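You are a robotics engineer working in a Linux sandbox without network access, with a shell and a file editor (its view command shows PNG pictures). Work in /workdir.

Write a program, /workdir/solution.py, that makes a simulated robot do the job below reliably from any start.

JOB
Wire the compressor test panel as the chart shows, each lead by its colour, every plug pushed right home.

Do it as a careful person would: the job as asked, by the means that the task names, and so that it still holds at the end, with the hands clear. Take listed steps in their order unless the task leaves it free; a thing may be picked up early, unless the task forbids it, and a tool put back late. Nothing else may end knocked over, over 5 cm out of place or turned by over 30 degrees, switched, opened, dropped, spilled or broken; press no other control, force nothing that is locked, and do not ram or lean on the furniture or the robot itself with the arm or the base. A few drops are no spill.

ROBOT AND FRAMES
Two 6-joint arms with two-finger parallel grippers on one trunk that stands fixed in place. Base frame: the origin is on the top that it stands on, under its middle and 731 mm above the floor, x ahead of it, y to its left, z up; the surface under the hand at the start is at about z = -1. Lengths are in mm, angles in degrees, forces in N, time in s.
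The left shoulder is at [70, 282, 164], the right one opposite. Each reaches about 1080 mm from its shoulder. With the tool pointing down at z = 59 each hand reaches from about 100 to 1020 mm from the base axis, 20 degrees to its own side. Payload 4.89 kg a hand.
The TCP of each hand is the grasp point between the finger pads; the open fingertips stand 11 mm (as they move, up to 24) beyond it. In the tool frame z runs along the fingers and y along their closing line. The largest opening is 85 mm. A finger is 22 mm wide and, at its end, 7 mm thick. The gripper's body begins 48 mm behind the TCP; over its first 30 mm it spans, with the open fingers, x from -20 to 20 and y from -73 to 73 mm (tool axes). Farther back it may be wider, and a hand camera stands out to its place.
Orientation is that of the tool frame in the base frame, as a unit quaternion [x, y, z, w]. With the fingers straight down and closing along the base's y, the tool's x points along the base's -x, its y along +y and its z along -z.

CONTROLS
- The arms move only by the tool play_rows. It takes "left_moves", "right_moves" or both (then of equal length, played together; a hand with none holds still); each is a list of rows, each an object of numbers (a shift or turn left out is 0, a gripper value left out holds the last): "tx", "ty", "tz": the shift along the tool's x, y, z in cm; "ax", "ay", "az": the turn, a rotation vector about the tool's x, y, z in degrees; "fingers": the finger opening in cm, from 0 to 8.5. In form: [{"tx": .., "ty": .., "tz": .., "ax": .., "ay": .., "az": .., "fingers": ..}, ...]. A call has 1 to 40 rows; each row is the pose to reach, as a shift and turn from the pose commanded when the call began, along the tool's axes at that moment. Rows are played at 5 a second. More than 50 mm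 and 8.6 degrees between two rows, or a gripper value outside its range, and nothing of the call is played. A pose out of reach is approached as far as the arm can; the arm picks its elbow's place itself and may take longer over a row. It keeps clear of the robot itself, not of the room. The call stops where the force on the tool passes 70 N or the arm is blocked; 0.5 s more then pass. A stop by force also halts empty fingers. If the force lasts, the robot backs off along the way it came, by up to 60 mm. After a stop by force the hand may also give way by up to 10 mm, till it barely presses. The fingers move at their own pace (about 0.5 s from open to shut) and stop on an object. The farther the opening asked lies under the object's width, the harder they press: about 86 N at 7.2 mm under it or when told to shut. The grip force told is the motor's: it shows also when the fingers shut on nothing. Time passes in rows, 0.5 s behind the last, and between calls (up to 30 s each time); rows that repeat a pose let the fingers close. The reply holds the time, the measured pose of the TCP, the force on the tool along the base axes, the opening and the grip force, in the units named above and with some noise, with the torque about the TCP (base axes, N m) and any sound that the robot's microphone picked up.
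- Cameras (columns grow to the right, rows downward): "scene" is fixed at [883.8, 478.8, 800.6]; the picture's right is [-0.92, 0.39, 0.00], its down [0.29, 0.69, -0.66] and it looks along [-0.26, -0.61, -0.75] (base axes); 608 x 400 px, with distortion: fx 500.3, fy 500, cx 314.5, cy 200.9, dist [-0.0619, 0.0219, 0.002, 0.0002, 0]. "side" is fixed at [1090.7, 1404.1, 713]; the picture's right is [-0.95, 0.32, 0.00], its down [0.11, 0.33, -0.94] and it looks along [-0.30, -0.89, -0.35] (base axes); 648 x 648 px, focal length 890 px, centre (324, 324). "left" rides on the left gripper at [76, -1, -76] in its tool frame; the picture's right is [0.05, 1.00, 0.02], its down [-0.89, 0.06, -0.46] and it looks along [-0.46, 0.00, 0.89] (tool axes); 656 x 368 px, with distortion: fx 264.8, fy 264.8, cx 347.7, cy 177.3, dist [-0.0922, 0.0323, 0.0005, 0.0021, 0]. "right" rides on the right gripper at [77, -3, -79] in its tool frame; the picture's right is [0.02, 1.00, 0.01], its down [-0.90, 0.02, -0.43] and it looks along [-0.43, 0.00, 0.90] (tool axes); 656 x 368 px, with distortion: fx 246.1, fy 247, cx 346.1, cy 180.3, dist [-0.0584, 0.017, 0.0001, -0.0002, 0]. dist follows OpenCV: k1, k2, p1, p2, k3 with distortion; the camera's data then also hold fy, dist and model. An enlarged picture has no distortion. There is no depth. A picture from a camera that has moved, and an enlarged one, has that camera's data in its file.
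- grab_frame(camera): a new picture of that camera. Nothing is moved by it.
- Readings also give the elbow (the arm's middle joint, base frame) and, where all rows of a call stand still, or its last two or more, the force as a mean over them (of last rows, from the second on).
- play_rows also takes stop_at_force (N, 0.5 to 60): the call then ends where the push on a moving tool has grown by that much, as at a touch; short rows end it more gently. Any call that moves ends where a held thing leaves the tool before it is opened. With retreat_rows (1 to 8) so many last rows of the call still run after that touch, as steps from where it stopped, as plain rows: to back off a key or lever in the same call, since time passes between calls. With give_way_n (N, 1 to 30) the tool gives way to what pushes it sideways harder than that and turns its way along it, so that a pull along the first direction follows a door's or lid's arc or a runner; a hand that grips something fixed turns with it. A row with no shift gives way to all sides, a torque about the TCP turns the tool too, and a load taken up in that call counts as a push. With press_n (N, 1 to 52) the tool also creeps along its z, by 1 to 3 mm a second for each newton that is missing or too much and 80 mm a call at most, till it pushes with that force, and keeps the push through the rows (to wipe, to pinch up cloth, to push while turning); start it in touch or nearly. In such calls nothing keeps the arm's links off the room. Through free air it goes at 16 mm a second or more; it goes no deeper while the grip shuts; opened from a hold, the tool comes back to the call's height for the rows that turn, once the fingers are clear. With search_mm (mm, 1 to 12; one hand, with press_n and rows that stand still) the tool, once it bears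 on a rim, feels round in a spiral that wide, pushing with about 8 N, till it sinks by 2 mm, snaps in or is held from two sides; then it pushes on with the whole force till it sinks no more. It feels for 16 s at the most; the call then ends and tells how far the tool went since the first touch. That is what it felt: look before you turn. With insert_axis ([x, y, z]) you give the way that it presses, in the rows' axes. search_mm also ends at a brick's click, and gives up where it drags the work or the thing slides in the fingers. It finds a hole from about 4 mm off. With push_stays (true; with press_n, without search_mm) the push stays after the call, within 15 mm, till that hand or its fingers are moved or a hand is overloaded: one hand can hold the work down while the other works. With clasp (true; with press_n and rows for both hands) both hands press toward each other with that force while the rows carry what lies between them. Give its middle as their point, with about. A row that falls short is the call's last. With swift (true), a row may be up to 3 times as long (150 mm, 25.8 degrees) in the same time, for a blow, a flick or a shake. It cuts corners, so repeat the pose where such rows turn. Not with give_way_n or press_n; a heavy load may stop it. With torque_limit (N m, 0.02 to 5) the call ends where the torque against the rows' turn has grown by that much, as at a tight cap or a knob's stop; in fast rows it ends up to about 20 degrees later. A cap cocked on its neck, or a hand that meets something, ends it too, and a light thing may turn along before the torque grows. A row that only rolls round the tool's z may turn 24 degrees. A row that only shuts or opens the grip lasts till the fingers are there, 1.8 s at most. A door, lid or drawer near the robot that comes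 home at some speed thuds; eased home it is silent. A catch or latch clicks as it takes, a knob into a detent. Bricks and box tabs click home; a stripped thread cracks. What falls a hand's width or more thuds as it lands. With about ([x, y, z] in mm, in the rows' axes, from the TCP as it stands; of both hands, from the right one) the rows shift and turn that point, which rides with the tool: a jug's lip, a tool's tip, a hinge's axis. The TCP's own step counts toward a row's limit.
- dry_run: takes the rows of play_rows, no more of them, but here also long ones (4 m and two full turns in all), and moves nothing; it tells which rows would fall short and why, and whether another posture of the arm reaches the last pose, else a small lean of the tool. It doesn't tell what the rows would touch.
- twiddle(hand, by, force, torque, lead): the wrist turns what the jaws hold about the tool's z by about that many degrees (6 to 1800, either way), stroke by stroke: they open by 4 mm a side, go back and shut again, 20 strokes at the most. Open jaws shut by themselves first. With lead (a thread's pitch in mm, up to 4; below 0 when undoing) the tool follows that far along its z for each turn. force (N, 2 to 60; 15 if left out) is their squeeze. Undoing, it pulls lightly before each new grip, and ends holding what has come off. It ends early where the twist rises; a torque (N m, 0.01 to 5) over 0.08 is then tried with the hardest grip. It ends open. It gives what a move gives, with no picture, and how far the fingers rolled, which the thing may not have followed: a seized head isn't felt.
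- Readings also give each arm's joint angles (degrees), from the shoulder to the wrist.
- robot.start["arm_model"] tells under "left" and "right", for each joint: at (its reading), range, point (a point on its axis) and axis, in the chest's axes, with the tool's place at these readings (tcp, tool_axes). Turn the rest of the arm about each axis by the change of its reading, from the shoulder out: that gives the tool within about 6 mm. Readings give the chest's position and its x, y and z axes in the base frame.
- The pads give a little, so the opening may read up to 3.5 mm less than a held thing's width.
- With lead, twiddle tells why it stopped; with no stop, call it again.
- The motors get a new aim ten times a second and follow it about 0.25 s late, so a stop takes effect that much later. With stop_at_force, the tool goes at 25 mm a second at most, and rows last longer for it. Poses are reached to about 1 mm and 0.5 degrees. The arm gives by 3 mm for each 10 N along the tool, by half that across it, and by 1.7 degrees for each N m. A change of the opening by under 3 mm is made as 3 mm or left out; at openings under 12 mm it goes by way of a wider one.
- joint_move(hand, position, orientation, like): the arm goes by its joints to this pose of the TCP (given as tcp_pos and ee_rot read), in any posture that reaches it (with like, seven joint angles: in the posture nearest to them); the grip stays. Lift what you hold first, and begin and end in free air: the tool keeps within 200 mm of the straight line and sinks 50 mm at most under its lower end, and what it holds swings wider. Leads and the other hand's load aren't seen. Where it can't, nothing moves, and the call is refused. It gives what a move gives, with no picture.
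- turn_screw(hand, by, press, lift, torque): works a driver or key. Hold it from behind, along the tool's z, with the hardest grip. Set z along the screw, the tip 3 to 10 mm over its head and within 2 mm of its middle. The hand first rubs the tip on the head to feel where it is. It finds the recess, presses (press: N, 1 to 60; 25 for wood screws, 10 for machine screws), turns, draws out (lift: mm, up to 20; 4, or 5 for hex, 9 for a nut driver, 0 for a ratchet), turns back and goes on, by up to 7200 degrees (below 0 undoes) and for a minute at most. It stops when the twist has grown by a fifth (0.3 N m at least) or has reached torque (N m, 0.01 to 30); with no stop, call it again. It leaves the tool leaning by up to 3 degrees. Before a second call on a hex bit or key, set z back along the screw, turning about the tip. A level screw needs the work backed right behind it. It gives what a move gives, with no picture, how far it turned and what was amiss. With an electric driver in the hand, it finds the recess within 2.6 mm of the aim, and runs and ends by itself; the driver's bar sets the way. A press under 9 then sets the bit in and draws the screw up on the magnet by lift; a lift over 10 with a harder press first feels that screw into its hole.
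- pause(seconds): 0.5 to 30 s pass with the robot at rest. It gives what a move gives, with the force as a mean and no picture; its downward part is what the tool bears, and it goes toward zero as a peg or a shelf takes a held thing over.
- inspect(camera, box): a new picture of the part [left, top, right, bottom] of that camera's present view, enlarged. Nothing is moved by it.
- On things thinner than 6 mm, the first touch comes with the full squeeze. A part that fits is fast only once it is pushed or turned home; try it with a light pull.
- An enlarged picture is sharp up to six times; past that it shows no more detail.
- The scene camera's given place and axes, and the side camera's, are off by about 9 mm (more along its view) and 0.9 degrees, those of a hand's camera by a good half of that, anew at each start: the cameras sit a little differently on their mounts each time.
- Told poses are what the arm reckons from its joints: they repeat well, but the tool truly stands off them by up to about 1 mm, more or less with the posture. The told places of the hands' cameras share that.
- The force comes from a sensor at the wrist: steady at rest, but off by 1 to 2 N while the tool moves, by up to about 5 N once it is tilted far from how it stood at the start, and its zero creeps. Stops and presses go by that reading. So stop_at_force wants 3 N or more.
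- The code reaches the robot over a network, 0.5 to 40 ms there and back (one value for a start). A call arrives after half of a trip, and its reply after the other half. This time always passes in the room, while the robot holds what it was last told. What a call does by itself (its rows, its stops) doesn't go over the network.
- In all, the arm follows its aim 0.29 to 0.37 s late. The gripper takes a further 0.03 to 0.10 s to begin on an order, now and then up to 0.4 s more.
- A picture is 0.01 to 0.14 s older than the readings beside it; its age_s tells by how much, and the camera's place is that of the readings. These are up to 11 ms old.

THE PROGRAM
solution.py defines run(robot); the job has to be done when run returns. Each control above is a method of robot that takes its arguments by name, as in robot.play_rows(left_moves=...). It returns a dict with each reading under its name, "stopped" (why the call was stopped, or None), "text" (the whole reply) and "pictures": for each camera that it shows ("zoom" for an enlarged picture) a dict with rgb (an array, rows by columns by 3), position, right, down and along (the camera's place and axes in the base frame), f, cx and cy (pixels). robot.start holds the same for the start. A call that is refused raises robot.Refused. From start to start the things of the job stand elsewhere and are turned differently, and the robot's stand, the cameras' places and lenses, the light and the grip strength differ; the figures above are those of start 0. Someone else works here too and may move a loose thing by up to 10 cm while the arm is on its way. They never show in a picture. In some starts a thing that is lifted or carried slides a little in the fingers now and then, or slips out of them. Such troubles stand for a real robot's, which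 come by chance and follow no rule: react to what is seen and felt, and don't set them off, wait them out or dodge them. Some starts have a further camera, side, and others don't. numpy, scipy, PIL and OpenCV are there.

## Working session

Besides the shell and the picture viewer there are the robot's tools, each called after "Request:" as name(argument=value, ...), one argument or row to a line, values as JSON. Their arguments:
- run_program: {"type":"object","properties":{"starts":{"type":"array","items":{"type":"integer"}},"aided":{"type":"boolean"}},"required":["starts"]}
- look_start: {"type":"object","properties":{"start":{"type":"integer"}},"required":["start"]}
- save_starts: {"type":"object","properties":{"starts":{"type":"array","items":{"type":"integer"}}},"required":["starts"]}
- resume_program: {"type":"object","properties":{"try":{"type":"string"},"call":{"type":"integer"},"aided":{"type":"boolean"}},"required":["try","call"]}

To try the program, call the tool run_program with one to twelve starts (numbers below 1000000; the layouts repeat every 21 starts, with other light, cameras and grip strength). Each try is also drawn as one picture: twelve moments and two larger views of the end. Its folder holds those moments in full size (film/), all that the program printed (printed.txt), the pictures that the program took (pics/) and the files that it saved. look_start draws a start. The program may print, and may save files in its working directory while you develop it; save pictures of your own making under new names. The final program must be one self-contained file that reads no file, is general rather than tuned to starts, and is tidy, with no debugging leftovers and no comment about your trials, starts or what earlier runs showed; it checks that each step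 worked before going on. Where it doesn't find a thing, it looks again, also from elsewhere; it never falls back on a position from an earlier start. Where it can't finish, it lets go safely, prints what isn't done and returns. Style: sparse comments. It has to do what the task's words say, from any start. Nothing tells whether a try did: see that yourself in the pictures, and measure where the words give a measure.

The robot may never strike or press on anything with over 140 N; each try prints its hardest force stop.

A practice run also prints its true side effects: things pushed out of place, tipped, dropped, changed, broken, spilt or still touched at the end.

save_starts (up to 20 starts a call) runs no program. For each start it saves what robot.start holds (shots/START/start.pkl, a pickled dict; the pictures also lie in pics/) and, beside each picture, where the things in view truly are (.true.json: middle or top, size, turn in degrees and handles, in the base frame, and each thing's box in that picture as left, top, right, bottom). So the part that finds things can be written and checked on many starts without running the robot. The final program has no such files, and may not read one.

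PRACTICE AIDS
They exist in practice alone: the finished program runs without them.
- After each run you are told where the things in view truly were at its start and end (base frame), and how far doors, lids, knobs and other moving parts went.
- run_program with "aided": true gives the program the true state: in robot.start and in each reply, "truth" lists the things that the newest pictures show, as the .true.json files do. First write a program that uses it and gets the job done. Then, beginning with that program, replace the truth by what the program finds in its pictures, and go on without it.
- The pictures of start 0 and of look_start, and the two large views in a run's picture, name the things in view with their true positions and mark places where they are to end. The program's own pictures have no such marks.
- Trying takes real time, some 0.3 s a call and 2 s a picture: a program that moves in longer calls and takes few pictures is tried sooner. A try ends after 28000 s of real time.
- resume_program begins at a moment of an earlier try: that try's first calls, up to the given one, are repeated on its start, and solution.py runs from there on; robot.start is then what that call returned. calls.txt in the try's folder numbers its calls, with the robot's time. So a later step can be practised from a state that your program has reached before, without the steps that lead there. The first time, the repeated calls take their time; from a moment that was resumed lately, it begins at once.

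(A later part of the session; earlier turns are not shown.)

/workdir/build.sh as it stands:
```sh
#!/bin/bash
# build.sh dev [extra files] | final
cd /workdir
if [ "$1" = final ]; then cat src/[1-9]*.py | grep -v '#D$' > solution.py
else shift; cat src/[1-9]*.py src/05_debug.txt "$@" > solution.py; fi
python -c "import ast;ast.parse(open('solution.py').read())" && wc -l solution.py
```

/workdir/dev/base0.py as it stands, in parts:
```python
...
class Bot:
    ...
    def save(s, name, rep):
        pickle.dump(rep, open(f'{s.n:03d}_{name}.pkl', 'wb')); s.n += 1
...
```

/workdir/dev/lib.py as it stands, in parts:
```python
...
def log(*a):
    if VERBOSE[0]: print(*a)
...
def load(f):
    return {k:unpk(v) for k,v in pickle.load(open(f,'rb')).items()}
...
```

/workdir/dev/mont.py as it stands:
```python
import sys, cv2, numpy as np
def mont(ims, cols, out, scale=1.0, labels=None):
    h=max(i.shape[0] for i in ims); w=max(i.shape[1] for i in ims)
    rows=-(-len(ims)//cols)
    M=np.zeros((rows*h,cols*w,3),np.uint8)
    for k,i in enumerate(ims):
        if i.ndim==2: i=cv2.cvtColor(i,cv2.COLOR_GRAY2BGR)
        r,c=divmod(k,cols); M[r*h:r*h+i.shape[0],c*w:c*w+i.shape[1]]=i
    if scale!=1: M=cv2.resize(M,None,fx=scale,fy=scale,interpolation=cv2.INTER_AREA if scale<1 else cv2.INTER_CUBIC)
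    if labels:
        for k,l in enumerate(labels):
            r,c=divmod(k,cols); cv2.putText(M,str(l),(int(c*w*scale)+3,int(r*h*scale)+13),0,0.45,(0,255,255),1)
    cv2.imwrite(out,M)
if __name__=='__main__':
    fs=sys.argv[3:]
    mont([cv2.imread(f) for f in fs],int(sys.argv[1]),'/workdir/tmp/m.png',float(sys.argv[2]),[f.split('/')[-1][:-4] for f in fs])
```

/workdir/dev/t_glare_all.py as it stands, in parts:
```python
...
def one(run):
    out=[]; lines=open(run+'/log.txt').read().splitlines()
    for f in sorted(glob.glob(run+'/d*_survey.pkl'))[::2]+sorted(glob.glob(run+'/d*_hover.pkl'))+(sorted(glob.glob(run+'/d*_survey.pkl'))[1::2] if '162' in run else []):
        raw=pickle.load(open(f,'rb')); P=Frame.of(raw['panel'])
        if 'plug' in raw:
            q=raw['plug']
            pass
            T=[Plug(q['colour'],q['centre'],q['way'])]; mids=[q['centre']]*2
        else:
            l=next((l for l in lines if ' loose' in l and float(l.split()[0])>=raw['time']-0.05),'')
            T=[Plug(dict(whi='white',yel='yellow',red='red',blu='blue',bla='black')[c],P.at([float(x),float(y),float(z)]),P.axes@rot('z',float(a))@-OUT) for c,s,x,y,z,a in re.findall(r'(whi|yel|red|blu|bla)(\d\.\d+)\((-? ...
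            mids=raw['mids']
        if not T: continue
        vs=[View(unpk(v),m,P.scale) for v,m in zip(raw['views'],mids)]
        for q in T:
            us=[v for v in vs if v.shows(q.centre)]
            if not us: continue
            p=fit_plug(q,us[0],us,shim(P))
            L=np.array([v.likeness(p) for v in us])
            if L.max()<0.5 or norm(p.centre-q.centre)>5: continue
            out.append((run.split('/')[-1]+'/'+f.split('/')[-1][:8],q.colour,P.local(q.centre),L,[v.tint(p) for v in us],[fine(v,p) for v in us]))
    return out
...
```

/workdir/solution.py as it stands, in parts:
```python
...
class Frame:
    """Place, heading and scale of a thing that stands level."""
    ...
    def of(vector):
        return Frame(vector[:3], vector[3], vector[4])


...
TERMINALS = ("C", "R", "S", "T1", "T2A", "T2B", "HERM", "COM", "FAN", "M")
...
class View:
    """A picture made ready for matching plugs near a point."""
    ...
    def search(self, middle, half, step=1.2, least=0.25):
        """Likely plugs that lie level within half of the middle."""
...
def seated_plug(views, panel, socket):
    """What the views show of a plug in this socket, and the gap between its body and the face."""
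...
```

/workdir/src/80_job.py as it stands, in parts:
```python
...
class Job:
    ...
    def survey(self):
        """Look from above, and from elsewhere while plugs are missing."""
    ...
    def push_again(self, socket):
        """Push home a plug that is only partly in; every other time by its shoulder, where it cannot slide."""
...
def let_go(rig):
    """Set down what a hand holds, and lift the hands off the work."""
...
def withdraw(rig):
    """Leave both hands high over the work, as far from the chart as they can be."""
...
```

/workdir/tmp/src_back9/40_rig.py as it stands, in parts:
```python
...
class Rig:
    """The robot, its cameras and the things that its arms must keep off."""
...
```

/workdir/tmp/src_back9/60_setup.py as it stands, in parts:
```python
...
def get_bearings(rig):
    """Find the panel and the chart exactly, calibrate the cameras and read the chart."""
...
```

View /workdir/tmp/end047.png

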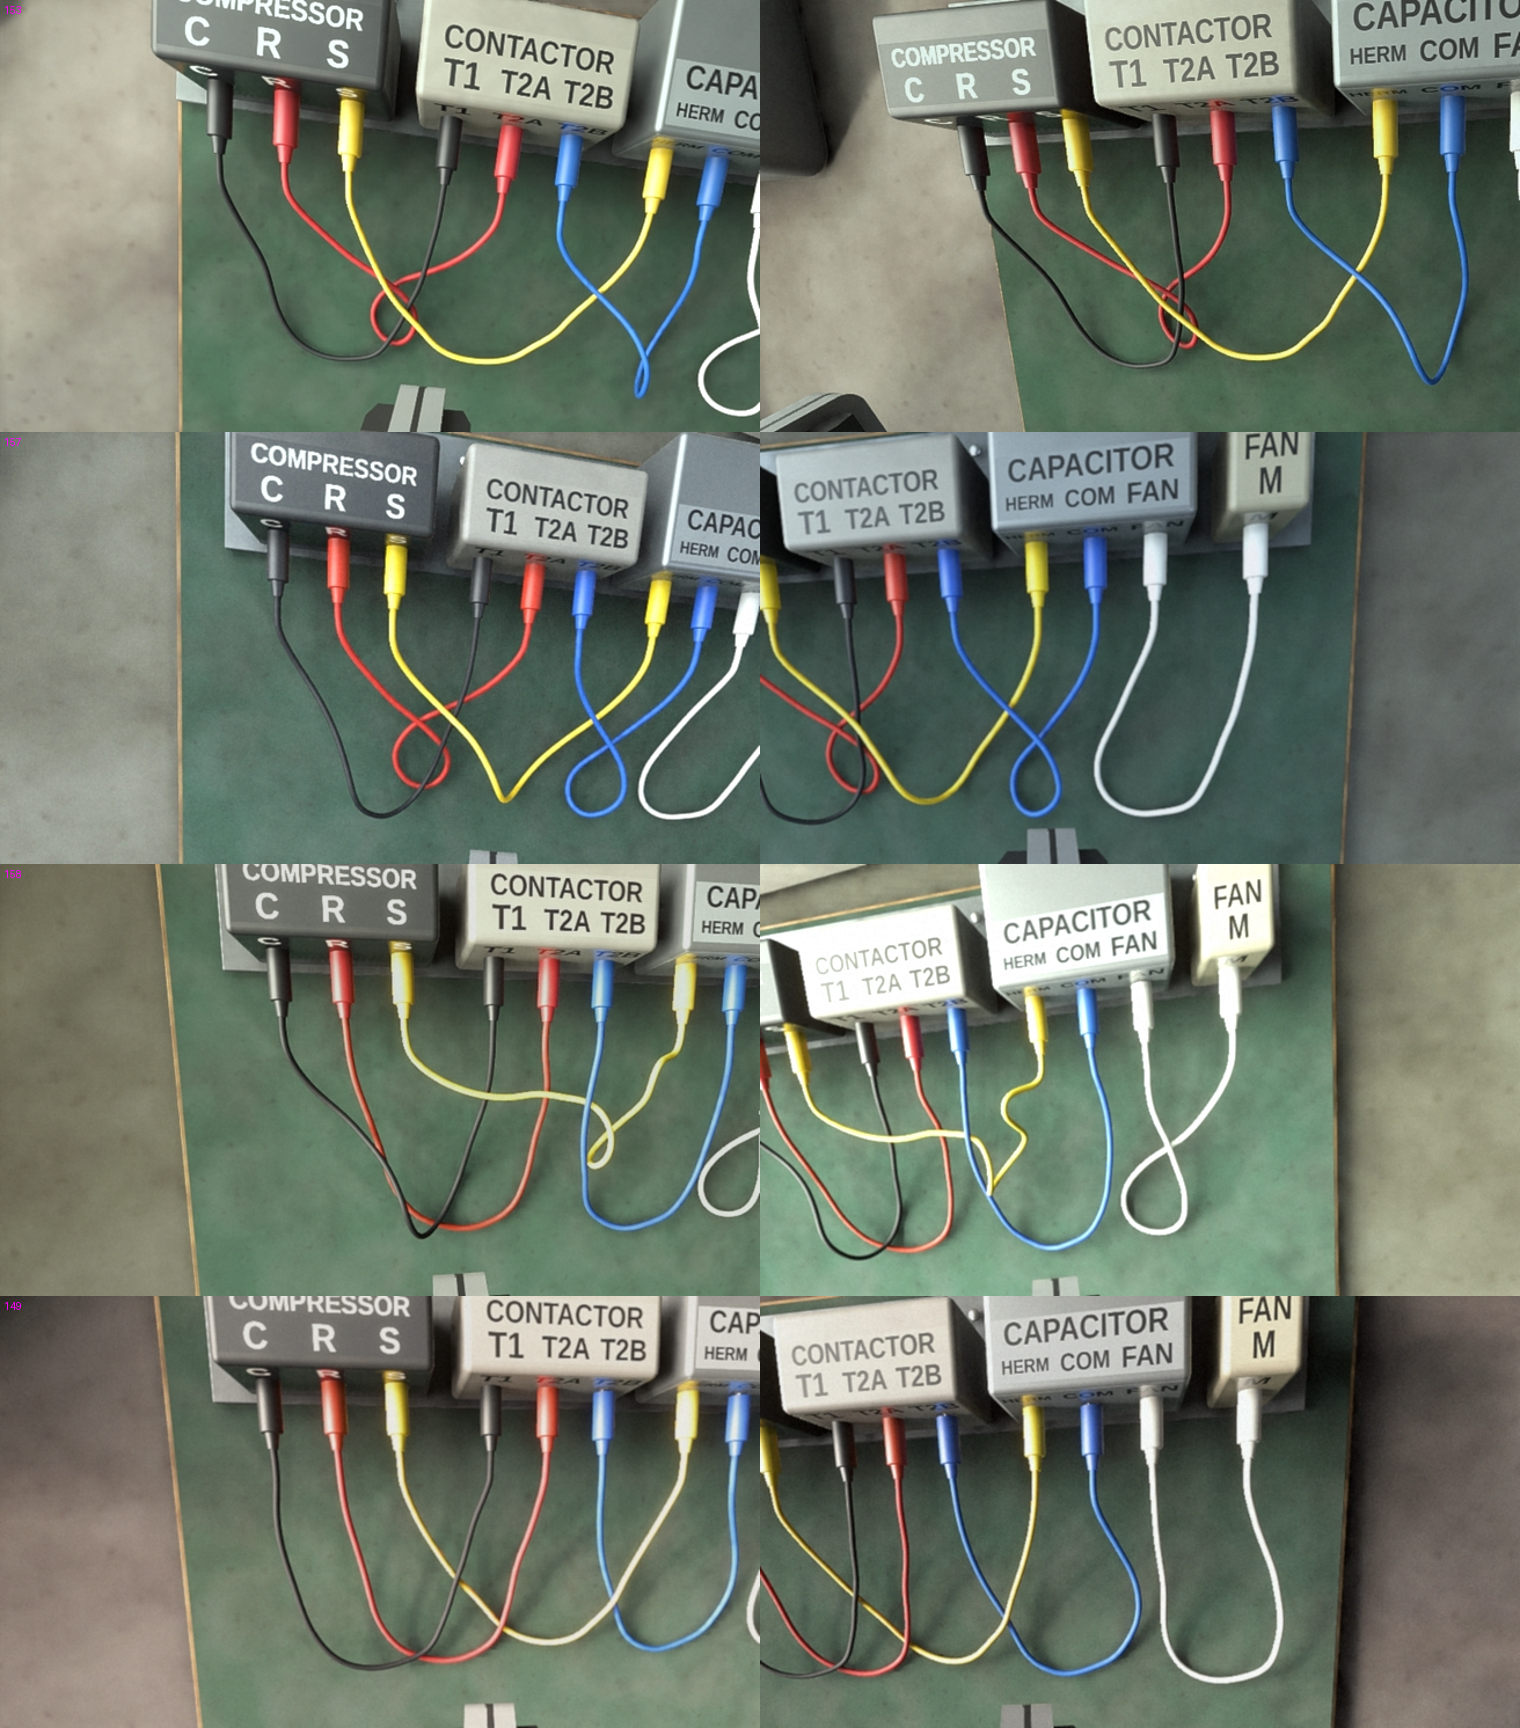

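```bash
cd /workdir && python - <<'E'
import glob
from PIL import Image
f=sorted(glob.glob('/workdir/runs/047_start149/pics/*.png'))[-4:]
print(f)
ims=[Image.open(x).convert('RGB') for x in f]
m=Image.new('RGB',(1600,1000))
m.paste(ims[0].crop((60,60,380,160)).resize((1600,500),Image.LANCZOS),(0,0))
m.paste(ims[2].crop((336,50,656,150)).resize((1600,500),Image.LANCZOS),(0,500))
m.save('tmp/z149.png')
E
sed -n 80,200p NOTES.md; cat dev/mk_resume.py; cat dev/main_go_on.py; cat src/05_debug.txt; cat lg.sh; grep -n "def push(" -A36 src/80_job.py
```

```text
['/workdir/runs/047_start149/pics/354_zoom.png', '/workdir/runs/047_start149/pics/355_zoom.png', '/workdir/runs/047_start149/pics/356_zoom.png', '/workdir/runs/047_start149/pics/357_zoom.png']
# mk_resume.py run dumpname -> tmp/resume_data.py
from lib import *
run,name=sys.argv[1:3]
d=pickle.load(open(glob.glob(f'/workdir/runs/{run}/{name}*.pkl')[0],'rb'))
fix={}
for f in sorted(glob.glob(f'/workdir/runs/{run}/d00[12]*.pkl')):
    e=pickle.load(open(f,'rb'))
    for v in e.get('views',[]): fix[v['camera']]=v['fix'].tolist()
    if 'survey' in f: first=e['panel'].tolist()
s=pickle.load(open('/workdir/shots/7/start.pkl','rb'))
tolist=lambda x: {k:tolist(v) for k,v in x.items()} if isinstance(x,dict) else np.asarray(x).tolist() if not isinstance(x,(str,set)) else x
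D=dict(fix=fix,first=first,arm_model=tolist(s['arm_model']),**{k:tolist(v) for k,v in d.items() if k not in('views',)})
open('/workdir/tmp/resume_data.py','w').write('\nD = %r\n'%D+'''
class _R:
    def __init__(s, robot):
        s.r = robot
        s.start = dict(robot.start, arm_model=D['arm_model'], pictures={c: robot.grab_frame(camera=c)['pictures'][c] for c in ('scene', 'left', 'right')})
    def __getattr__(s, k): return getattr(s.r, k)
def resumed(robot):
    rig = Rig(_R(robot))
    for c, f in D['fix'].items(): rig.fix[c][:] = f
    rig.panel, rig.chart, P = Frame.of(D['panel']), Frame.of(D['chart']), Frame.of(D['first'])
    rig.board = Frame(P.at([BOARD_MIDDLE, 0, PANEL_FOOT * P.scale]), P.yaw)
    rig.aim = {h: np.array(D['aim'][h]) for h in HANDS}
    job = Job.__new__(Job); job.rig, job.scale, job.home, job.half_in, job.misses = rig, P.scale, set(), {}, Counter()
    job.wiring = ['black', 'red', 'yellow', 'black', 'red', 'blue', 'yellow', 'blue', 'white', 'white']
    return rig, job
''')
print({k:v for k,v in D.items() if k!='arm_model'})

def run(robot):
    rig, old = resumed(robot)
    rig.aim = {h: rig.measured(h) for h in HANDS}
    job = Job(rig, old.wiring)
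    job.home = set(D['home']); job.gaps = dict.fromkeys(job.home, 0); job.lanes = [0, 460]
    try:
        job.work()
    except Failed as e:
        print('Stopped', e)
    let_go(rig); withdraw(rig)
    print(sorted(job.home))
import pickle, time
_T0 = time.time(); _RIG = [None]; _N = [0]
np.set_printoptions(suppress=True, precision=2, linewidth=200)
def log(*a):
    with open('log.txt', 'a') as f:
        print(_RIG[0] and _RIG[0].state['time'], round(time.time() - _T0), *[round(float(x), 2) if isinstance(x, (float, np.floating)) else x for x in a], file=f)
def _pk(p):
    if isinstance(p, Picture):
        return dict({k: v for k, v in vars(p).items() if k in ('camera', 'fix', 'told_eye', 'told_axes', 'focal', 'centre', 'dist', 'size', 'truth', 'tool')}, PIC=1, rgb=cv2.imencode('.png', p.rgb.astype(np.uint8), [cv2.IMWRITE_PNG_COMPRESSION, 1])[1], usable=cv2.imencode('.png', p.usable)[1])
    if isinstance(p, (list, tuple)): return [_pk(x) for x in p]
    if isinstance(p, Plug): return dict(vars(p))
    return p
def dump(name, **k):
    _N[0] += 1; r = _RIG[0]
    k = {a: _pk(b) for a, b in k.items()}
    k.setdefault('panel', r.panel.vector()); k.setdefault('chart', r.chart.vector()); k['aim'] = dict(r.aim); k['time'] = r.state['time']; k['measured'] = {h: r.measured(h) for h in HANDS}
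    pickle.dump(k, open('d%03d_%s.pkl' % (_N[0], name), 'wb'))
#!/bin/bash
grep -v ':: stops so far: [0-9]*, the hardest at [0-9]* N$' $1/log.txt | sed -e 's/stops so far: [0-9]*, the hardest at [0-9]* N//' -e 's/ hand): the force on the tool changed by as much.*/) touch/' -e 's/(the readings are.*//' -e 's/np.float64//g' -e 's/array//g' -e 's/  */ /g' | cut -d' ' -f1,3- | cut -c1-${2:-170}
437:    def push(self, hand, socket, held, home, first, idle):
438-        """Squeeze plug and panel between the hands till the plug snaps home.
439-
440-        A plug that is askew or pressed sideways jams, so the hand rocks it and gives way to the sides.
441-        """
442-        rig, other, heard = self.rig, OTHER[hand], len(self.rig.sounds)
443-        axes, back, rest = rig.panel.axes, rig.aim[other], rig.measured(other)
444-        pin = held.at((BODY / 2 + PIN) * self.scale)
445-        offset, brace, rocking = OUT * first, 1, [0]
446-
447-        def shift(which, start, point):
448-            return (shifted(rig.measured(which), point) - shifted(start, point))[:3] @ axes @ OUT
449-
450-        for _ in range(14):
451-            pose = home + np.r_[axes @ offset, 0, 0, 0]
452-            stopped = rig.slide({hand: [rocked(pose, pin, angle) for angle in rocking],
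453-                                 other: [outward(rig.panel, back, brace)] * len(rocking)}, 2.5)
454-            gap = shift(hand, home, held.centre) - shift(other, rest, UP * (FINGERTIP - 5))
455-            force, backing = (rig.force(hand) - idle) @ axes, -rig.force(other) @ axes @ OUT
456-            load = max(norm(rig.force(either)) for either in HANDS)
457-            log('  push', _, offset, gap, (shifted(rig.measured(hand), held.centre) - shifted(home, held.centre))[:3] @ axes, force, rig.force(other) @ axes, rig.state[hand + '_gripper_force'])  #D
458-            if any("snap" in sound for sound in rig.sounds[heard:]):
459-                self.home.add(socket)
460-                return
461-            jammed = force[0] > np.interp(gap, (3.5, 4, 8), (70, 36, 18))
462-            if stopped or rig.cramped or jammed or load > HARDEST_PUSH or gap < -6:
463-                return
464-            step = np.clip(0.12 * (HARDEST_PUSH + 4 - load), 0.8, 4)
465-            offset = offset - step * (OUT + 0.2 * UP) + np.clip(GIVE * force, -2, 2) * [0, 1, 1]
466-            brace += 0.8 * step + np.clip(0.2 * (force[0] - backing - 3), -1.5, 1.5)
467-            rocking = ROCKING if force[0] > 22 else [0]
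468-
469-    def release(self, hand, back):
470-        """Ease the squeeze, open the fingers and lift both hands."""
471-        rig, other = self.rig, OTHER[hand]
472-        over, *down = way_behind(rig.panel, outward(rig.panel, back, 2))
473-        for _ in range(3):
```

View /workdir/tmp/z149.png

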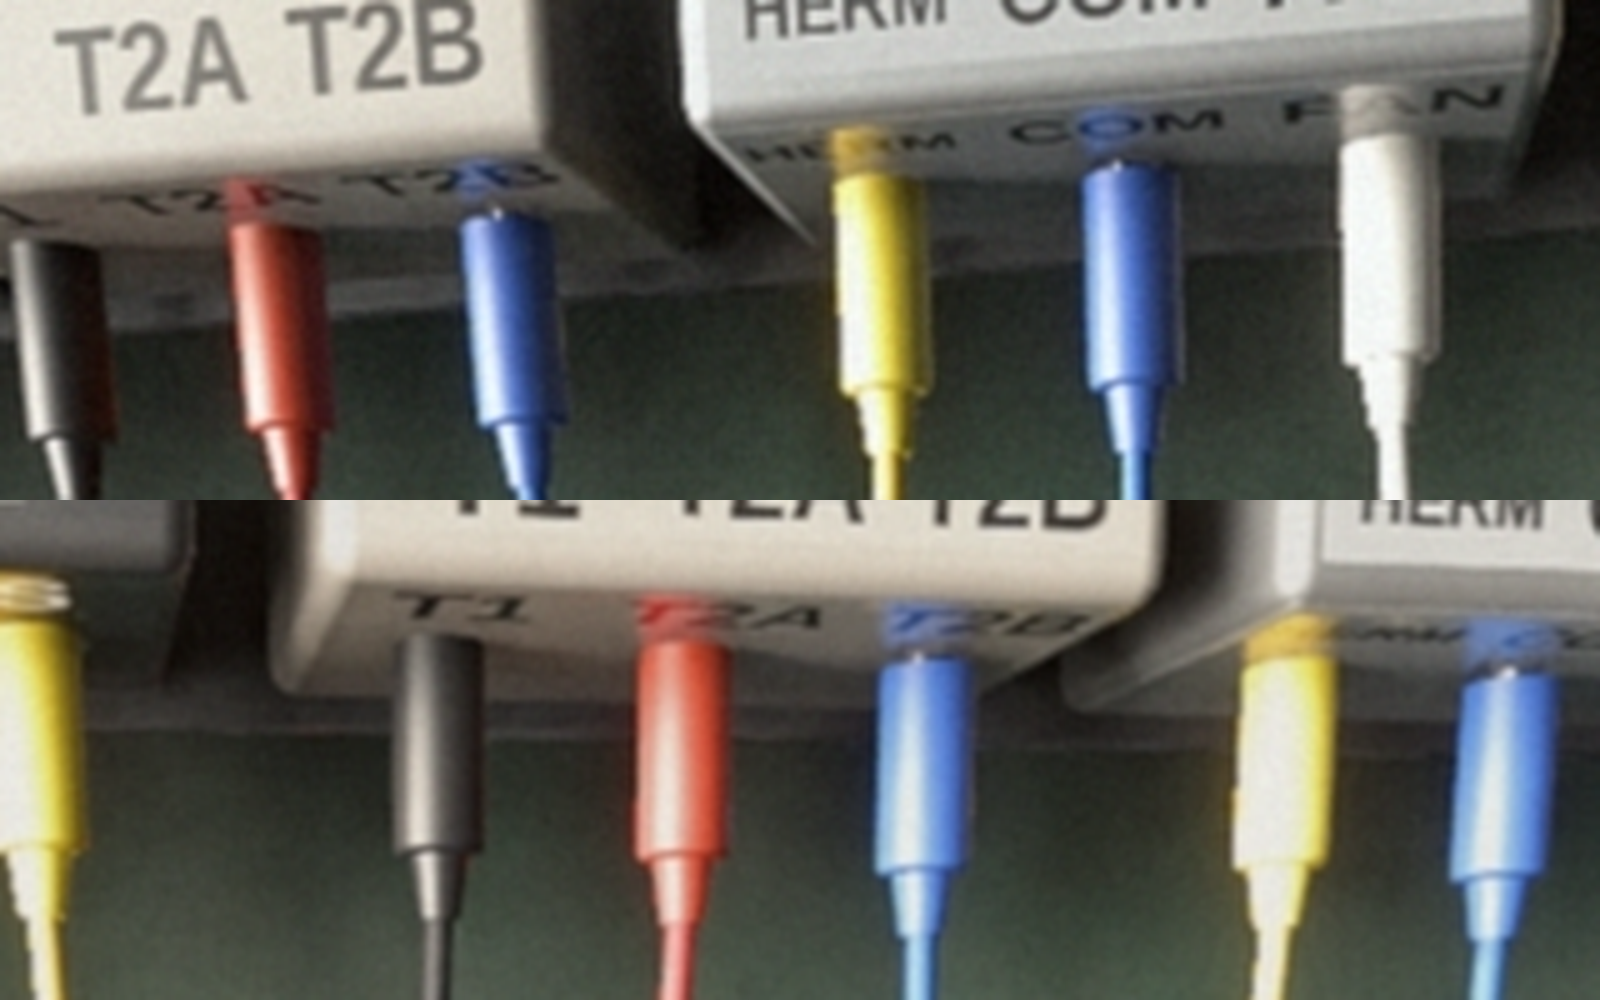

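```bash
cd /workdir; ./lg.sh runs/046_start159 220 | sed -n 1,70p; grep -n "#D" src/40_rig.py src/80_job.py | cut -c1-220
```

```text
0.0 rough [ 436.49 -183.37 48. -6. 1.17] [152.33 -86.52 242.1 -10.67 1. ]
2.8 way 0 11 [ 90.01 500. -3.41 500. 95.61]
10.2 way 0 11 [ 90.01 500. -0.58 500. 121.99]
16.0 marks [(40, 40), (29, 29)] [-3.23 -1.8 2.74 -0.42 -0.06 -0.26] [ 4.62 0.04 -7.02 0.05 0.35 -0.07]
16.0 cal True [ 443.97 -177.05 44.3 -6.15 1.14] [162. -82.92 258.39 -11.67 1. ] ['black', 'red', 'yellow', 'black', 'red', 'blue', 'yellow', 'blue', 'white', 'white']
52.3 loose yel0.98(36,174,-33,-22) yel0.94(69,181,-34,-13) whi0.81(122,36,-33,-5) blu0.77(59,-73,-32,0) blu0.77(54,-94,-33,5) whi0.77(61,-44,-32,3) red0.75(57,-189,-32,-36) red0.72(26,-201,-33,-45) bla0.59(87,48,-33,8) b
52.3 grasp 318 white left None 410.0 460.0 [ 61 -44 -32] 0 plug 64.41 [-3 0 0] 19.42
65.0 close [('white', 0.84, 0), ('white', 0.84, 0), ('blue', 0.62, 27), ('white', 0.32, 10), ('white', 0.87, 0), ('white', 0.86, 0), ('blue', 0.65, 27)]
65.0 grasp 284 white left None 410.0 460.0 [ 62 -43 -32] 0 plug 30.56 [-3 0 0] 18.02
71.3 shut 10.07 [-0.6 0.6 1. ]
71.3 hoist 36 36 0 False [[0, 0], [-15, 2], [0, 0], [0, 0], [0, 0], [0, 0]]
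89.3 laid [ 85.86 460. -25.68] 1.08 11.5
95.6 loose yel0.96(36,174,-33,-21) yel0.91(69,180,-33,-13) whi0.84(78,458,-42,-6) whi0.81(103,407,-44,75) red0.80(57,-190,-33,-38) bla0.77(86,48,-33,7) blu0.75(59,-73,-33,-1) blu0.74(54,-94,-33,5) bla0.74(114,106,-33,-8)
95.6 grasp 425 blue left None 300.0 350.0 [109 -74 -32] 0 cable 39.58 [-7 0 0] 14.73
110.7 close [('blue', 0.88, 0), ('blue', 0.88, 21), ('blue', 0.88, 0), ('blue', 0.38, 10), ('blue', 0.88, 0), ('blue', 0.89, 21), ('blue', 0.88, 0), ('blue', 0.32, 9)]
110.7 grasp 433 blue left None 300.0 350.0 [ 93 -74 -32] 0 cable 47.72 [-10 0 0] 14.73
117.7 shut 1.75 [-0.5 0.2 0.1]
117.7 hoist -94 -94 34 True [[0, 0], [-15, 2], [0, 0], [0, 0], [0, 0], [0, 0]]
146.6 laid [120.02 350. -25.75] 0.1 2.0
152.9 loose yel0.96(36,173,-33,-21) yel0.92(69,180,-33,-13) blu0.84(88,296,-45,4) whi0.84(78,458,-42,-6) blu0.81(82,346,-45,8) bla0.79(86,48,-33,7) red0.79(26,-202,-33,-44) whi0.78(103,407,-43,75) red0.76(57,-190,-33,-38
152.9 grasp 1008 red left None -20.0 -70.0 [ 26 -202 -33] -12 plug 52.7 [-50 -8 -7] 19.41
175.2 close [('red', 0.91, 1), ('red', 0.91, 1), ('red', 0.47, 8), ('red', 0.9, 1), ('red', 0.92, 1), ('red', 0.76, 3), ('red', 0.38, 10)]
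175.2 grasp 1012 red left None -20.0 -70.0 [ 25 -201 -32] -12 plug 56.12 [-50 -8 -7] 19.41
181.7 shut 9.81 [-0.5 -0.4 -0.2]
181.7 hoist -190 -190 -8 False [[-30, 3], [-32, -10], [-15, 2], [0, 0], [-15, 2], [0, 0]]
198.8 laid [ 86.08 -70. -11.69] -0.08 11.2
205.3 loose yel0.90(69,180,-33,-13) yel0.88(36,174,-33,-22) blu0.84(88,296,-45,3) red0.83(109,-5,-32,-43) blu0.83(82,346,-45,8) whi0.80(78,459,-43,-5) whi0.78(103,408,-44,75) red0.77(80,-71,-33,0) bla0.76(86,48,-33,7) bl
205.3 grasp 644 red left 1 -60.0 -60.0 [109 -5 -32] 0 plug 18.65 [-49 1 0] 19.41
218.3 close [('red', 0.87, 1), ('red', 0.86, 1), ('red', 0.41, 9), ('red', 0.87, 1), ('red', 0.87, 1), ('red', 0.38, 10)]
218.3 grasp 630 red left 1 -60.0 -60.0 [109 -6 -31] 0 plug 5.0 [-50 -2 -2] 19.41
224.6 shut 10.07 [-1.1 0. -0.4]
224.6 hoist -71 -71 0 False [[-15, 2], [-30, 3], [-15, 2], [-15, 2], [-15, 2], [0, 0]]
244.8 back [-1.02 -0.07 -0.14] [-3.4 0.74 0.9 ] [ 23 -11 -14]
244.8 held 0.76 [ 0.17 0. -0.37] -2.47 [ -6 -39 4]
248.0 push 0 [2.5 0. 0. ] 5.62 [5.63 0.65 0.26] [ 8.57 -2.09 -1.3 ] [-5.08 1.36 2. ] 81.9
249.1 push 1 [-1.5 -0.63 -1.19] 3.91 [3.92 0.84 0.32] [14.77 -0.82 1.5 ] [-17.27 0.65 5.2 ] 81.8
250.2 :: heard: snap
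250.2 push 2 [-5.5 -0.87 -1.54] -0.34 [-0.24 0.8 0.54] [13.6 -0.24 1.9 ] [-25.16 -0.8 7.2 ] 81.6
256.3 loose yel0.96(36,174,-33,-22) yel0.92(69,180,-33,-13) blu0.86(88,296,-45,4) blu0.85(83,346,-45,8) whi0.84(79,459,-42,-6) whi0.79(104,407,-43,75) bla0.77(86,48,-32,6) red0.76(131,-60,-33,-35) bla0.73(114,106,-33,-9)
256.3 grasp 224 red left 4 None -60.0 [131 -60 -33] 0 plug 52.58 [-41 0 0] 19.41
268.9 close [('red', 0.94, 0), ('red', 0.94, 0), ('red', 0.93, 1), ('red', 0.94, 0), ('red', 0.6, 6)]
268.9 grasp 242 red left 4 None -60.0 [131 -60 -32] 0 plug 70.05 [-41 0 0] 19.41
275.1 shut 10.07 [-0.6 0.1 0.4]
284.2 back [0.04 0.03 0.05] [-0.35 0.47 1.1 ] [53 9 -9]
284.2 held 0.74 [ 0.09 -0. 0.19] 0.28 [ -6 -39 4]
287.4 push 0 [2.5 0. 0. ] 4.17 [4.73 0.87 0.61] [ 7.81 1.24 -0.9 ] [-3.06 0.38 1.7 ] 82.2
288.5 push 1 [-1.5 0.37 -1.07] 1.63 [2.13 0.93 0.5 ] [11.89 -0.23 -0.4 ] [-13.66 -1.06 4.4 ] 81.7
289.6 :: heard: snap
289.6 push 2 [-5.5 0.3 -1.99] -1.31 [-0.82 0.88 0.54] [13.3 -0.18 1.5 ] [-20.98 -2.25 5.7 ] 81.7
295.7 loose yel0.94(37,174,-33,-22) yel0.90(70,180,-33,-13) blu0.84(88,296,-45,3) blu0.83(83,346,-45,8) whi0.82(79,458,-42,-6) whi0.79(104,407,-42,75) bla0.78(86,48,-33,6) bla0.73(114,106,-32,-11) ~red0.52(139,-105,-33,1
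295.7 grasp 754 black left 0 60.0 60.0 [ 86 48 -33] 0 plug 16.36 [0 0 0] 19.42
308.3 close [('black', 0.68, 1), ('black', 0.68, 1), ('black', 0.68, 1), ('black', 0.66, 1)]
308.3 grasp 778 black left 0 60.0 60.0 [ 86 48 -32] 0 plug 5.0 [0 0 0] 19.42
314.4 shut 10.07 [-0.9 0.1 0.1]
314.4 hoist 106 106 0 False [[0, 0], [0, 0], [0, 0], [0, 0], [0, 0], [0, 0]]
327.0 way 1 17 [ 17.21 500. 34.99 500. 13.05]
335.3 back [-0.93 0.08 -0.01] [-6.18 0.44 0.1 ] [-36 -41 -11]
335.3 held 0.84 [-0.31 -0. -0.16] -0.1 [-5 0 0]
338.4 push 0 [2.5 0. 0. ] 6.02 [6.01 0.01 0.99] [ 9.51 -2.4 0.8 ] [-6.15 0.15 0.2 ] 81.5
339.5 push 1 [-1.5 -0.72 -0.56] 4.48 [ 4.47 -0.21 1.35] [15.33 -3.19 1. ] [-20.16 0.45 2.4 ] 81.7
340.6 push 2 [-5.5 -1.68 -1.06] 3.31 [ 3.18 -0.21 1.32] [21.85 -0.27 0.9 ] [-26.07 2.03 4.7 ] 81.3
341.7 :: heard: snap
341.7 push 3 [-9.5 -1.76 -1.59] -0.79 [-0.89 -0.19 1.13] [21.65 -1.2 1.7 ] [-33.29 0.96 5.7 ] 81.7
344.9 attempts 124
344.9 way 2 15 [ 18.52 500. 33.09 500. 16.96]
349.9 loose yel0.97(37,174,-32,-22) yel0.93(70,180,-32,-13) blu0.87(88,296,-45,3) whi0.83(79,458,-42,-4) blu0.80(83,346,-45,8) whi0.78(104,407,-44,75) bla0.74(105,49,-32,-67) ~red0.50(139,-104,-33,113)
349.9 grasp 297 black left 3 None 60.0 [105 49 -32] 0 plug 5.69 [-73 0 0] 19.42
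362.8 close [('black', 0.79, 1), ('black', 0.79, 1), ('black', 0.79, 1), ('black', 0.79, 1), ('black', 0.31, 10)]
362.8 grasp 299 black left 3 None 60.0 [105 48 -33] 0 plug 10.42 [-73 -1 0] 19.42
369.0 shut 9.81 [-0.6 -0.2 0.4]
src/40_rig.py:51:        _RIG[0] = self  #D
src/40_rig.py:139:            odd = [l for l in self.state["text"].splitlines() if not l.startswith(('time', 'left_', 'right_', 'chest', 'left joints', 'right joints', 'truth', 'stops so far'))]  #D
src/40_rig.py:140:            if odd: log('  ::', *[l[:260] for l in odd])  #D
src/40_rig.py:197:                        if attempt > 100: log('  attempts', attempt)  #D
src/40_rig.py:213:        if len(way) > count + 1 or self.clearances(rows).min() < 3: log('  way', len(way) - 1 - count, len(rows), self.clearances(rows))  #D
src/40_rig.py:230:        picture.truth = reply.get('truth')  #D
src/80_job.py:44:                log('FAILED', problem)  #D
src/80_job.py:70:            dump('survey', views=pictures, home=set(self.home), mids=[r.mean(0) for r in regions])  #D
src/80_job.py:84:        if agreeing < 20 or norm(panel.vector() - rig.panel.vector()) > 0.7: log('panel', agreeing, panel.vector() - rig.panel.vector())  #D
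src/80_job.py:94:        if socket in self.home and (plug.score < 0.45 or gap > 0.5 or plug.colour != self.wiring[socket]) or socket not in self.home and plug.score > 0.25: log('  seat', TERMINALS[socket], plug.colour, p
src/80_job.py:119:        log('loose', *['%s%s%.2f(%d,%d,%d,%d)' % ('' if p in self.loose else '~', p.colour[:3], p.score, *self.rig.panel.local(p.centre), wrap(np.degrees(np.arctan2(-p.way[1], -p.way[0])) - self.rig.pan
src/80_job.py:178:                    note = (pitch, 'plug' if thing is plug else 'cable', known[key][0])  #D
src/80_job.py:181:        log('  grasp', int(best.cost), *best.move[1:], self.rig.panel.local(best.thing.centre).astype(int), *note, best.pose[3:].astype(int), best.opening)  #D
src/80_job.py:246:            log('  caught', rig.force(hand), rig.aim[hand] - tangle)  #D
src/80_job.py:268:        dump('hover', views=pictures, plug=plug)  #D
src/80_job.py:278:        if stopped or short > 1.5: log('  landed', rig.measured(hand) - rig.unwound(hand, pose), rig.force(hand), rig.opening(hand))  #D
src/80_job.py:285:            log('  shut', width, rig.force(hand))  #D
src/80_job.py:290:            dump('missed', views=[rig.shoot(c, plug.centre + 45 * np.r_[np.eye(3), -np.eye(3)]) for c in (hand, 'scene')])  #D
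src/80_job.py:292:        else: dump('blocked', views=[rig.shoot(c, plug.centre + 45 * np.r_[np.eye(3), -np.eye(3)]) for c in (hand, 'scene')])  #D
src/80_job.py:321:        log('  hoist', int(y), int(nearer), int(shorter), self.tangle is not None, poses[:, 4:].round().astype(int).tolist())  #D
src/80_job.py:336:        log('  laid', rig.panel.local(pose[:3]), rig.measured(hand)[2] - pose[2], rig.opening(hand))  #D
src/80_job.py:354:            log('  back', (rig.measured(other) - back)[:3] @ rig.panel.axes, rig.force(other) @ rig.panel.axes, back[3:].astype(int))  #D
src/80_job.py:367:        log('  chart', agreeing, chart.vector() - rig.chart.vector())  #D
src/80_job.py:388:            if not (firmly(held, self.scale) and has_room): log('  cannot', finger_room(rig.panel, socket, held, roll), held.centre, rig.room(hand, pose)[0], rig.apart(hand, pose, back)[0])  #D
src/80_job.py:406:        dump('held', views=[picture], held=held, hand=hand)  #D
src/80_job.py:414:        if agreeing < 3 or norm(panel.vector() - rig.panel.vector()) > 1.2: log('  local', agreeing, panel.vector() - rig.panel.vector())  #D
src/80_job.py:431:        log('  pull', (rig.force(hand) - idle) @ panel.axes)  #D
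src/80_job.py:457:            log('  push', _, offset, gap, (shifted(rig.measured(hand), held.centre) - shifted(home, held.centre))[:3] @ axes, force, rig.force(other) @ axes, rig.state[hand + '_gripper_force'])  #D
src/80_job.py:491:        log('AGAIN', TERMINALS[socket], gap)  #D
src/80_job.py:508:            log('  shut', rig.opening(hand) / self.scale, rig.force(hand))  #D
src/80_job.py:549:    log('withdrawn', [rig.room(hand, rig.aim[hand]) for hand in HANDS])  #D
```

```bash
cd /workdir && tail -30 runs/047_start149/calls.txt; ls dev; cat dev/lib.py | head -60
```

```text
293 556.0 s play_rows
294 556.0 s inspect
295 556.0 s inspect
296 556.0 s inspect
297 556.0 s inspect
298 556.0 s inspect
299 566.0 s play_rows
300 566.0 s inspect
301 567.3 s play_rows
302 567.3 s inspect
303 569.1 s play_rows
304 572.0 s play_rows
305 573.2 s play_rows
306 586.8 s play_rows
307 589.5 s play_rows
308 589.5 s inspect
309 589.5 s inspect
310 590.8 s play_rows
311 592.5 s play_rows
312 593.5 s play_rows
313 594.6 s play_rows
314 596.2 s play_rows
315 597.5 s play_rows
316 600.6 s play_rows
317 600.6 s inspect
318 600.6 s inspect
319 600.6 s inspect
320 600.6 s inspect
321 607.5 s play_rows
322 609.3 s play_rows
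base0.py
chart0.py
e1.py
edit.py
fake.py
lib.py
main_aided.py
main_dry.py
main_go_on.py
main_hoist.py
main_jam.py
main_lean.py
main_look.py
main_outline.py
main_press.py
main_survey.py
main_touch.py
main_touch2.py
main_trunk.py
mk_resume.py
mont.py
ortho.py
reach.py
show.py
survey.py
t_arms.py
t_back.py
t_black.py
t_black2.py
t_board.py
t_cal.py
t_cal2.py
t_col.py
t_col2.py
t_det.py
t_dims.py
t_dry.py
t_dry2.py
t_edge.py
t_flow.py
t_glare.py
t_glare2.py
t_glare3.py
t_glare4.py
t_glare_all.py
t_gusset.py
t_h.py
t_held.py
t_inks.py
t_lanes.py
t_lean.py
t_lean2.py
t_lean3.py
t_lean4.py
t_motion.py
t_plan.py
t_plugs.py
t_reach.py
t_seat.py
t_sep.py
t_sep2.py
t_sep3.py
t_sep4.py
t_sep5.py
t_sep6.py
t_sep7.py
t_table.py
t_tight.py
t_tint.py
t_top.py
t_touch.py
t_trace.py
t_true_seat.py
t_trunk.py
t_x.py
words0.py
import glob,pickle,json,sys,time,os
sys.path.insert(0,'/workdir/dev')
from mont import mont
for _f in sorted(glob.glob('/workdir/src/[1-9]*.py')): exec(compile(open(_f).read(),_f,'exec'))
np.set_printoptions(suppress=True,linewidth=200,precision=2)
_RIG=[None]; VERBOSE=[False]
def log(*a):
    if VERBOSE[0]: print(*a)
def dump(*a,**k): pass
def unpk(d):
    if isinstance(d,list): return [unpk(x) for x in d]
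    if not (isinstance(d,dict) and 'PIC' in d): return d
    p=Picture.__new__(Picture); p.__dict__.update(d); p.rgb=cv2.imdecode(d['rgb'],1).astype(np.float32); p.usable=cv2.imdecode(d['usable'],0); return p
def load(f):
    return {k:unpk(v) for k,v in pickle.load(open(f,'rb')).items()}
def load_png(f,cam='side'):
    d=json.load(open(f[:-4]+'.json')); d['rgb']=cv2.imread(f)[...,::-1]; return Picture(d,cam,np.zeros(6))
def bgr(p): return np.clip(getattr(p,'rgb',p),0,255).astype(np.uint8)[...,::-1].copy()
def shim(P):
    r=Rig.__new__(Rig); r.panel=P; r.board=Frame(P.at([75,0,-34*P.scale]),P.yaw); return r
```

```bash
cd /workdir && cp solution.py tmp/solution_047.py && cat > dev/t_flush.py <<'E'
from lib import *
import re
rows=[]
for run in sorted(glob.glob('/workdir/runs/04[236]_start*')):
    fs=sorted(glob.glob(run+'/d*_survey.pkl'))
    if not fs: continue
    d=load(fs[-1]); P=Frame.of(d['panel'])
    if len(d['home'])<10: continue
    views=[View(p,m,P.scale) for p,m in zip(d['views'],d['mids'])]
    gaps=np.array([seated_plug(views,P,k)[1] for k in range(10)])
    L=open(run+'/log.txt').read().splitlines(); sock=None; snap=False; info={}
    for l in L:
        m=re.search(r'grasp \d+ \w+ (left|right) (\d) ',l)
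        if m: sock=int(m[2])
        m=re.search(r'AGAIN (\w+)',l)
        if m: sock=TERMINALS.index(m[1])
        if 'snap' in l: snap=True
        if ' push ' in l:
            v=[float(x) for x in re.findall(r'-?\d+\.?\d*',l.split('push')[1])]
            if snap: info[sock]=(v[0],v[4],v[8],-v[11],prev); snap=False
            prev=v[8]
    print(run[-12:],gaps.round(1))
    rows+=[(run[-12:],k,gaps[k]-np.median(gaps),*info[k]) for k in info]
a=np.array([r[2:] for r in rows]); print(len(a),'rel gap pct',np.percentile(a[:,0],[5,25,50,75,90,95,99]))
for r in sorted(rows,key=lambda r:-r[2])[:20]: print(r[0],r[1],np.round(r[2:],1))
for lo,hi in((-9,5),(5,8),(8,11),(11,14),(14,18),(18,25),(25,70)):
    m=(a[:,3]>=lo)&(a[:,3]<hi)
    if m.any(): print('force after snap',lo,hi,m.sum(),'mean %.2f max %.2f'%(a[m,0].mean(),a[m,0].max()))
E
cd dev && timeout 500 python t_flush.py
```

```text
042_start106 [-0.4 -0.3 -0.5 -0.8 -0.4 -0.5 -0.2 -0.8 -0.5 -0.3]
042_start108 [-0.4  0.9  0.6 -0.9 -0.3 -0.3  0.6  0.3 -0.4 -0.6]
042_start124 [-0.  -1.4 -0.2 -0.1  0.2 -0.1  0.7  0.6  0.8 -0.3]
042_start126 [-0.7 -0.7 -0.5  0.2 -0.3  0.1 -0.7 -0.7 -0.5  0.7]
042_start127 [-0.3  0.6  1.   0.8 -0.4 -0.3 -0.4  0.8 -0.3  0. ]
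042_start128 [-0.1 -0.8  0.4 -1.  -0.3 -0.4 -0.1 -0.2  0.5  0.3]
042_start129 [-1.  -0.5 -0.3 -1.3 -0.5 -0.4 -0.3 -0.4 -0.2 -0.3]
042_start130 [-0.8 -1.   0.  -0.7  0.6 -0.6 -0.5 -0.5 -0.4 -0.2]
042_start131 [-0.8 -0.7 -0.7  0.  -0.4 -0.6 -0.5 -0.6 -0.1 -0.5]
042_start132 [-0.5 -0.5 -0.8 -0.4  0.  -0.5 -0.5 -0.5  0.1 -0.7]
042_start133 [-0.6 -0.5 -0.4 -0.8 -0.6 -0.5 -0.4 -0.5 -0.5 -0.2]
043_start134 [ 0.3 -1.4 -0.7  0.4 -0.4 -0.6 -0.5 -0.7 -0.5 -0.6]
043_start135 [-1.  -0.9 -0.8 -0.6 -0.2 -0.3  0.3  0.3 -0.6 -0.5]
043_start136 [-0.4 -0.5 -0.4 -0.6 -0.2 -0.4 -0.4 -0.5 -0.4 -0.4]
043_start137 [-0.7 -0.2 -0.5 -1.   0.4 -0.6 -0.5 -0.7 -0.7 -0.6]
043_start138 [-0.6 -0.5 -0.4 -0.2 -0.3 -0.6 -0.5 -0.5 -0.2 -0.4]
043_start139 [-0.7 -0.4 -0.4 -1.1 -0.1 -0.3 -0.3 -0.6 -0.5 -0.3]
043_start140 [ 0.6 -0.8 -0.6 -0.6 -0.6 -0.6  0.2  0.5 -0.2 -0.6]
043_start141 [-0.3 -0.4 -1.1 -0.1 -0.5 -0.7 -0.2 -0.3  0.1  0.7]
043_start142 [-0.8  0.3  0.3 -0.7 -0.4 -0.5 -0.4  0.1 -0.4 -0.2]
043_start143 [-0.3 -0.3 -0.2 -0.6 -0.6 -0.9 -0.8 -0.7 -1.  -1. ]
043_start144 [-0.5  0.1 -0.2 -0.8 -0.5 -0.5 -0.5 -0.3 -0.4 -0.2]
043_start146 [-0.8  0.5 -0.3 -1.2 -0.2  0.3 -0.3 -0.5  0.1  0.4]
046_start159 [-0.5 -0.6 -0.7  0.2 -0.4 -0.4 -0.5 -0.5 -0.4 -0.3]
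046_start160 [-0.7  0.2 -0.1  0.6 -0.2 -0.1 -0.2  0.2 -0.1 -0.4]
046_start162 [-0.8 -0.9  0.6 -1.4 -0.2 -0.3 -0.2 -0.1 -0.4 -0.5]
046_start165 [-0.7 -0.7 -0.6 -0.9 -0.5 -0.5 -0.6  0.7 -0.5 -0.4]
046_start167 [-0.9  0.3  0.3  0.1 -0.2 -0.4  0.3 -0.   0.8  0.8]
046_start181 [ 0.3  0.5 -0.5 -1.2  0.  -0.3 -0.5 -0.6  0.9  0.9]
290 rel gap pct [-0.54 -0.16  0.    0.19  0.69  0.92  1.2 ]
046_start165 7 [ 1.3  2.  -1.1 16.4 24.1 16.1]
042_start108 1 [ 1.2  2.   1.  15.4 24.8 13.5]
042_start126 9 [ 1.2  2.   0.  16.9 22.9 15. ]
043_start140 0 [ 1.2  1.   0.9  8.5 11.   6.6]
043_start140 7 [ 1.1  1.   0.7  8.  10.3  5.7]
042_start130 4 [ 1.1  3.  -0.1 27.4 32.6 24.2]
042_start127 2 [ 1.1  1.   0.4  5.9 12.4  6.5]
046_start181 8 [ 1.   1.   0.2  6.5 12.1  5.3]
046_start181 9 [ 1.   1.   1.   8.3 12.8  6.8]
043_start137 4 [ 1.   2.   0.  16.8 22.6 17.5]
043_start141 9 [ 1.   2.  -1.5 15.1 21.9 15.7]
046_start162 2 [ 1.   1.   0.8  6.9 12.3  5.6]
042_start108 2 [ 0.9  2.   0.6 17.4 22.9 15.6]
043_start134 3 [ 0.9  1.  -0.9  7.4 12.9  6.2]
042_start127 7 [ 0.9  1.   0.4  7.2 14.9  6.6]
042_start124 8 [ 0.9  1.   0.4  5.1 11.8  3.4]
042_start108 6 [ 0.9  2.   1.  16.6 24.7 16. ]
042_start127 3 [ 0.9  1.   0.2  8.8 13.8  7.5]
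043_start135 7 [ 0.8  1.  -0.   6.1 13.1  5.2]
043_start140 6 [ 0.8  2.  -0.5 13.8 21.  13.6]
force after snap -9 5 15 mean 0.20 max 0.69
force after snap 5 8 40 mean 0.20 max 1.07
force after snap 8 11 11 mean 0.41 max 1.19
force after snap 11 14 51 mean -0.03 max 0.81
force after snap 14 18 72 mean 0.08 max 1.28
force after snap 18 25 59 mean -0.01 max 0.63
force after snap 25 70 42 mean -0.01 max 1.11
```

```bash
cd /workdir && python - <<'E'
import pickle,numpy as np
s=pickle.load(open('/workdir/shots/7/start.pkl','rb'))
tolist=lambda x: {k:tolist(v) for k,v in x.items()} if isinstance(x,dict) else np.asarray(x).tolist() if not isinstance(x,(str,set)) else x
open('/workdir/dev/main_flush.py','w').write('\nAM = %r\n'%tolist(s['arm_model'])+'''
class _R:
    def __init__(s, robot):
        s.r = robot
        s.start = dict(robot.start, arm_model=AM, pictures={c: robot.grab_frame(camera=c)['pictures'][c] for c in ('scene', 'left', 'right')})
    def __getattr__(s, k): return getattr(s.r, k)

def gaps(job):
    job.survey()
    print('gaps', np.array([job.gaps.get(k, 99) for k in range(10)]).round(1), job.rig.sounds)

def run(robot):
    global HARDEST_PUSH
    rig = Rig(_R(robot))
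    job = Job(rig, get_bearings(rig))
    job.home = set(range(10)); job.gaps = dict.fromkeys(job.home, 0)
    gaps(job)
    HARDEST_PUSH = 24
    job.push_again(5)
    gaps(job)
    HARDEST_PUSH = 48
    job.push_again(7)
    gaps(job)
    let_go(rig); withdraw(rig)
''')
E
./build.sh dev dev/main_flush.py
```

```text
2160 solution.py
```

```bash
cd /workdir; md5sum tmp/solution_047.py; tail -16 solution.py | cut -c1-150; ls runs | tail -3
```

```text
1ca9586ff733e3b74677537acc405a07  tmp/solution_047.py
    job.survey()
    print('gaps', np.array([job.gaps.get(k, 99) for k in range(10)]).round(1), job.rig.sounds)

def run(robot):
    global HARDEST_PUSH
    rig = Rig(_R(robot))
    job = Job(rig, get_bearings(rig))
    job.home = set(range(10)); job.gaps = dict.fromkeys(job.home, 0)
    gaps(job)
    HARDEST_PUSH = 24
    job.push_again(5)
    gaps(job)
    HARDEST_PUSH = 48
    job.push_again(7)
    gaps(job)
    let_go(rig); withdraw(rig)
047_start156
047_start157
047_start158
```

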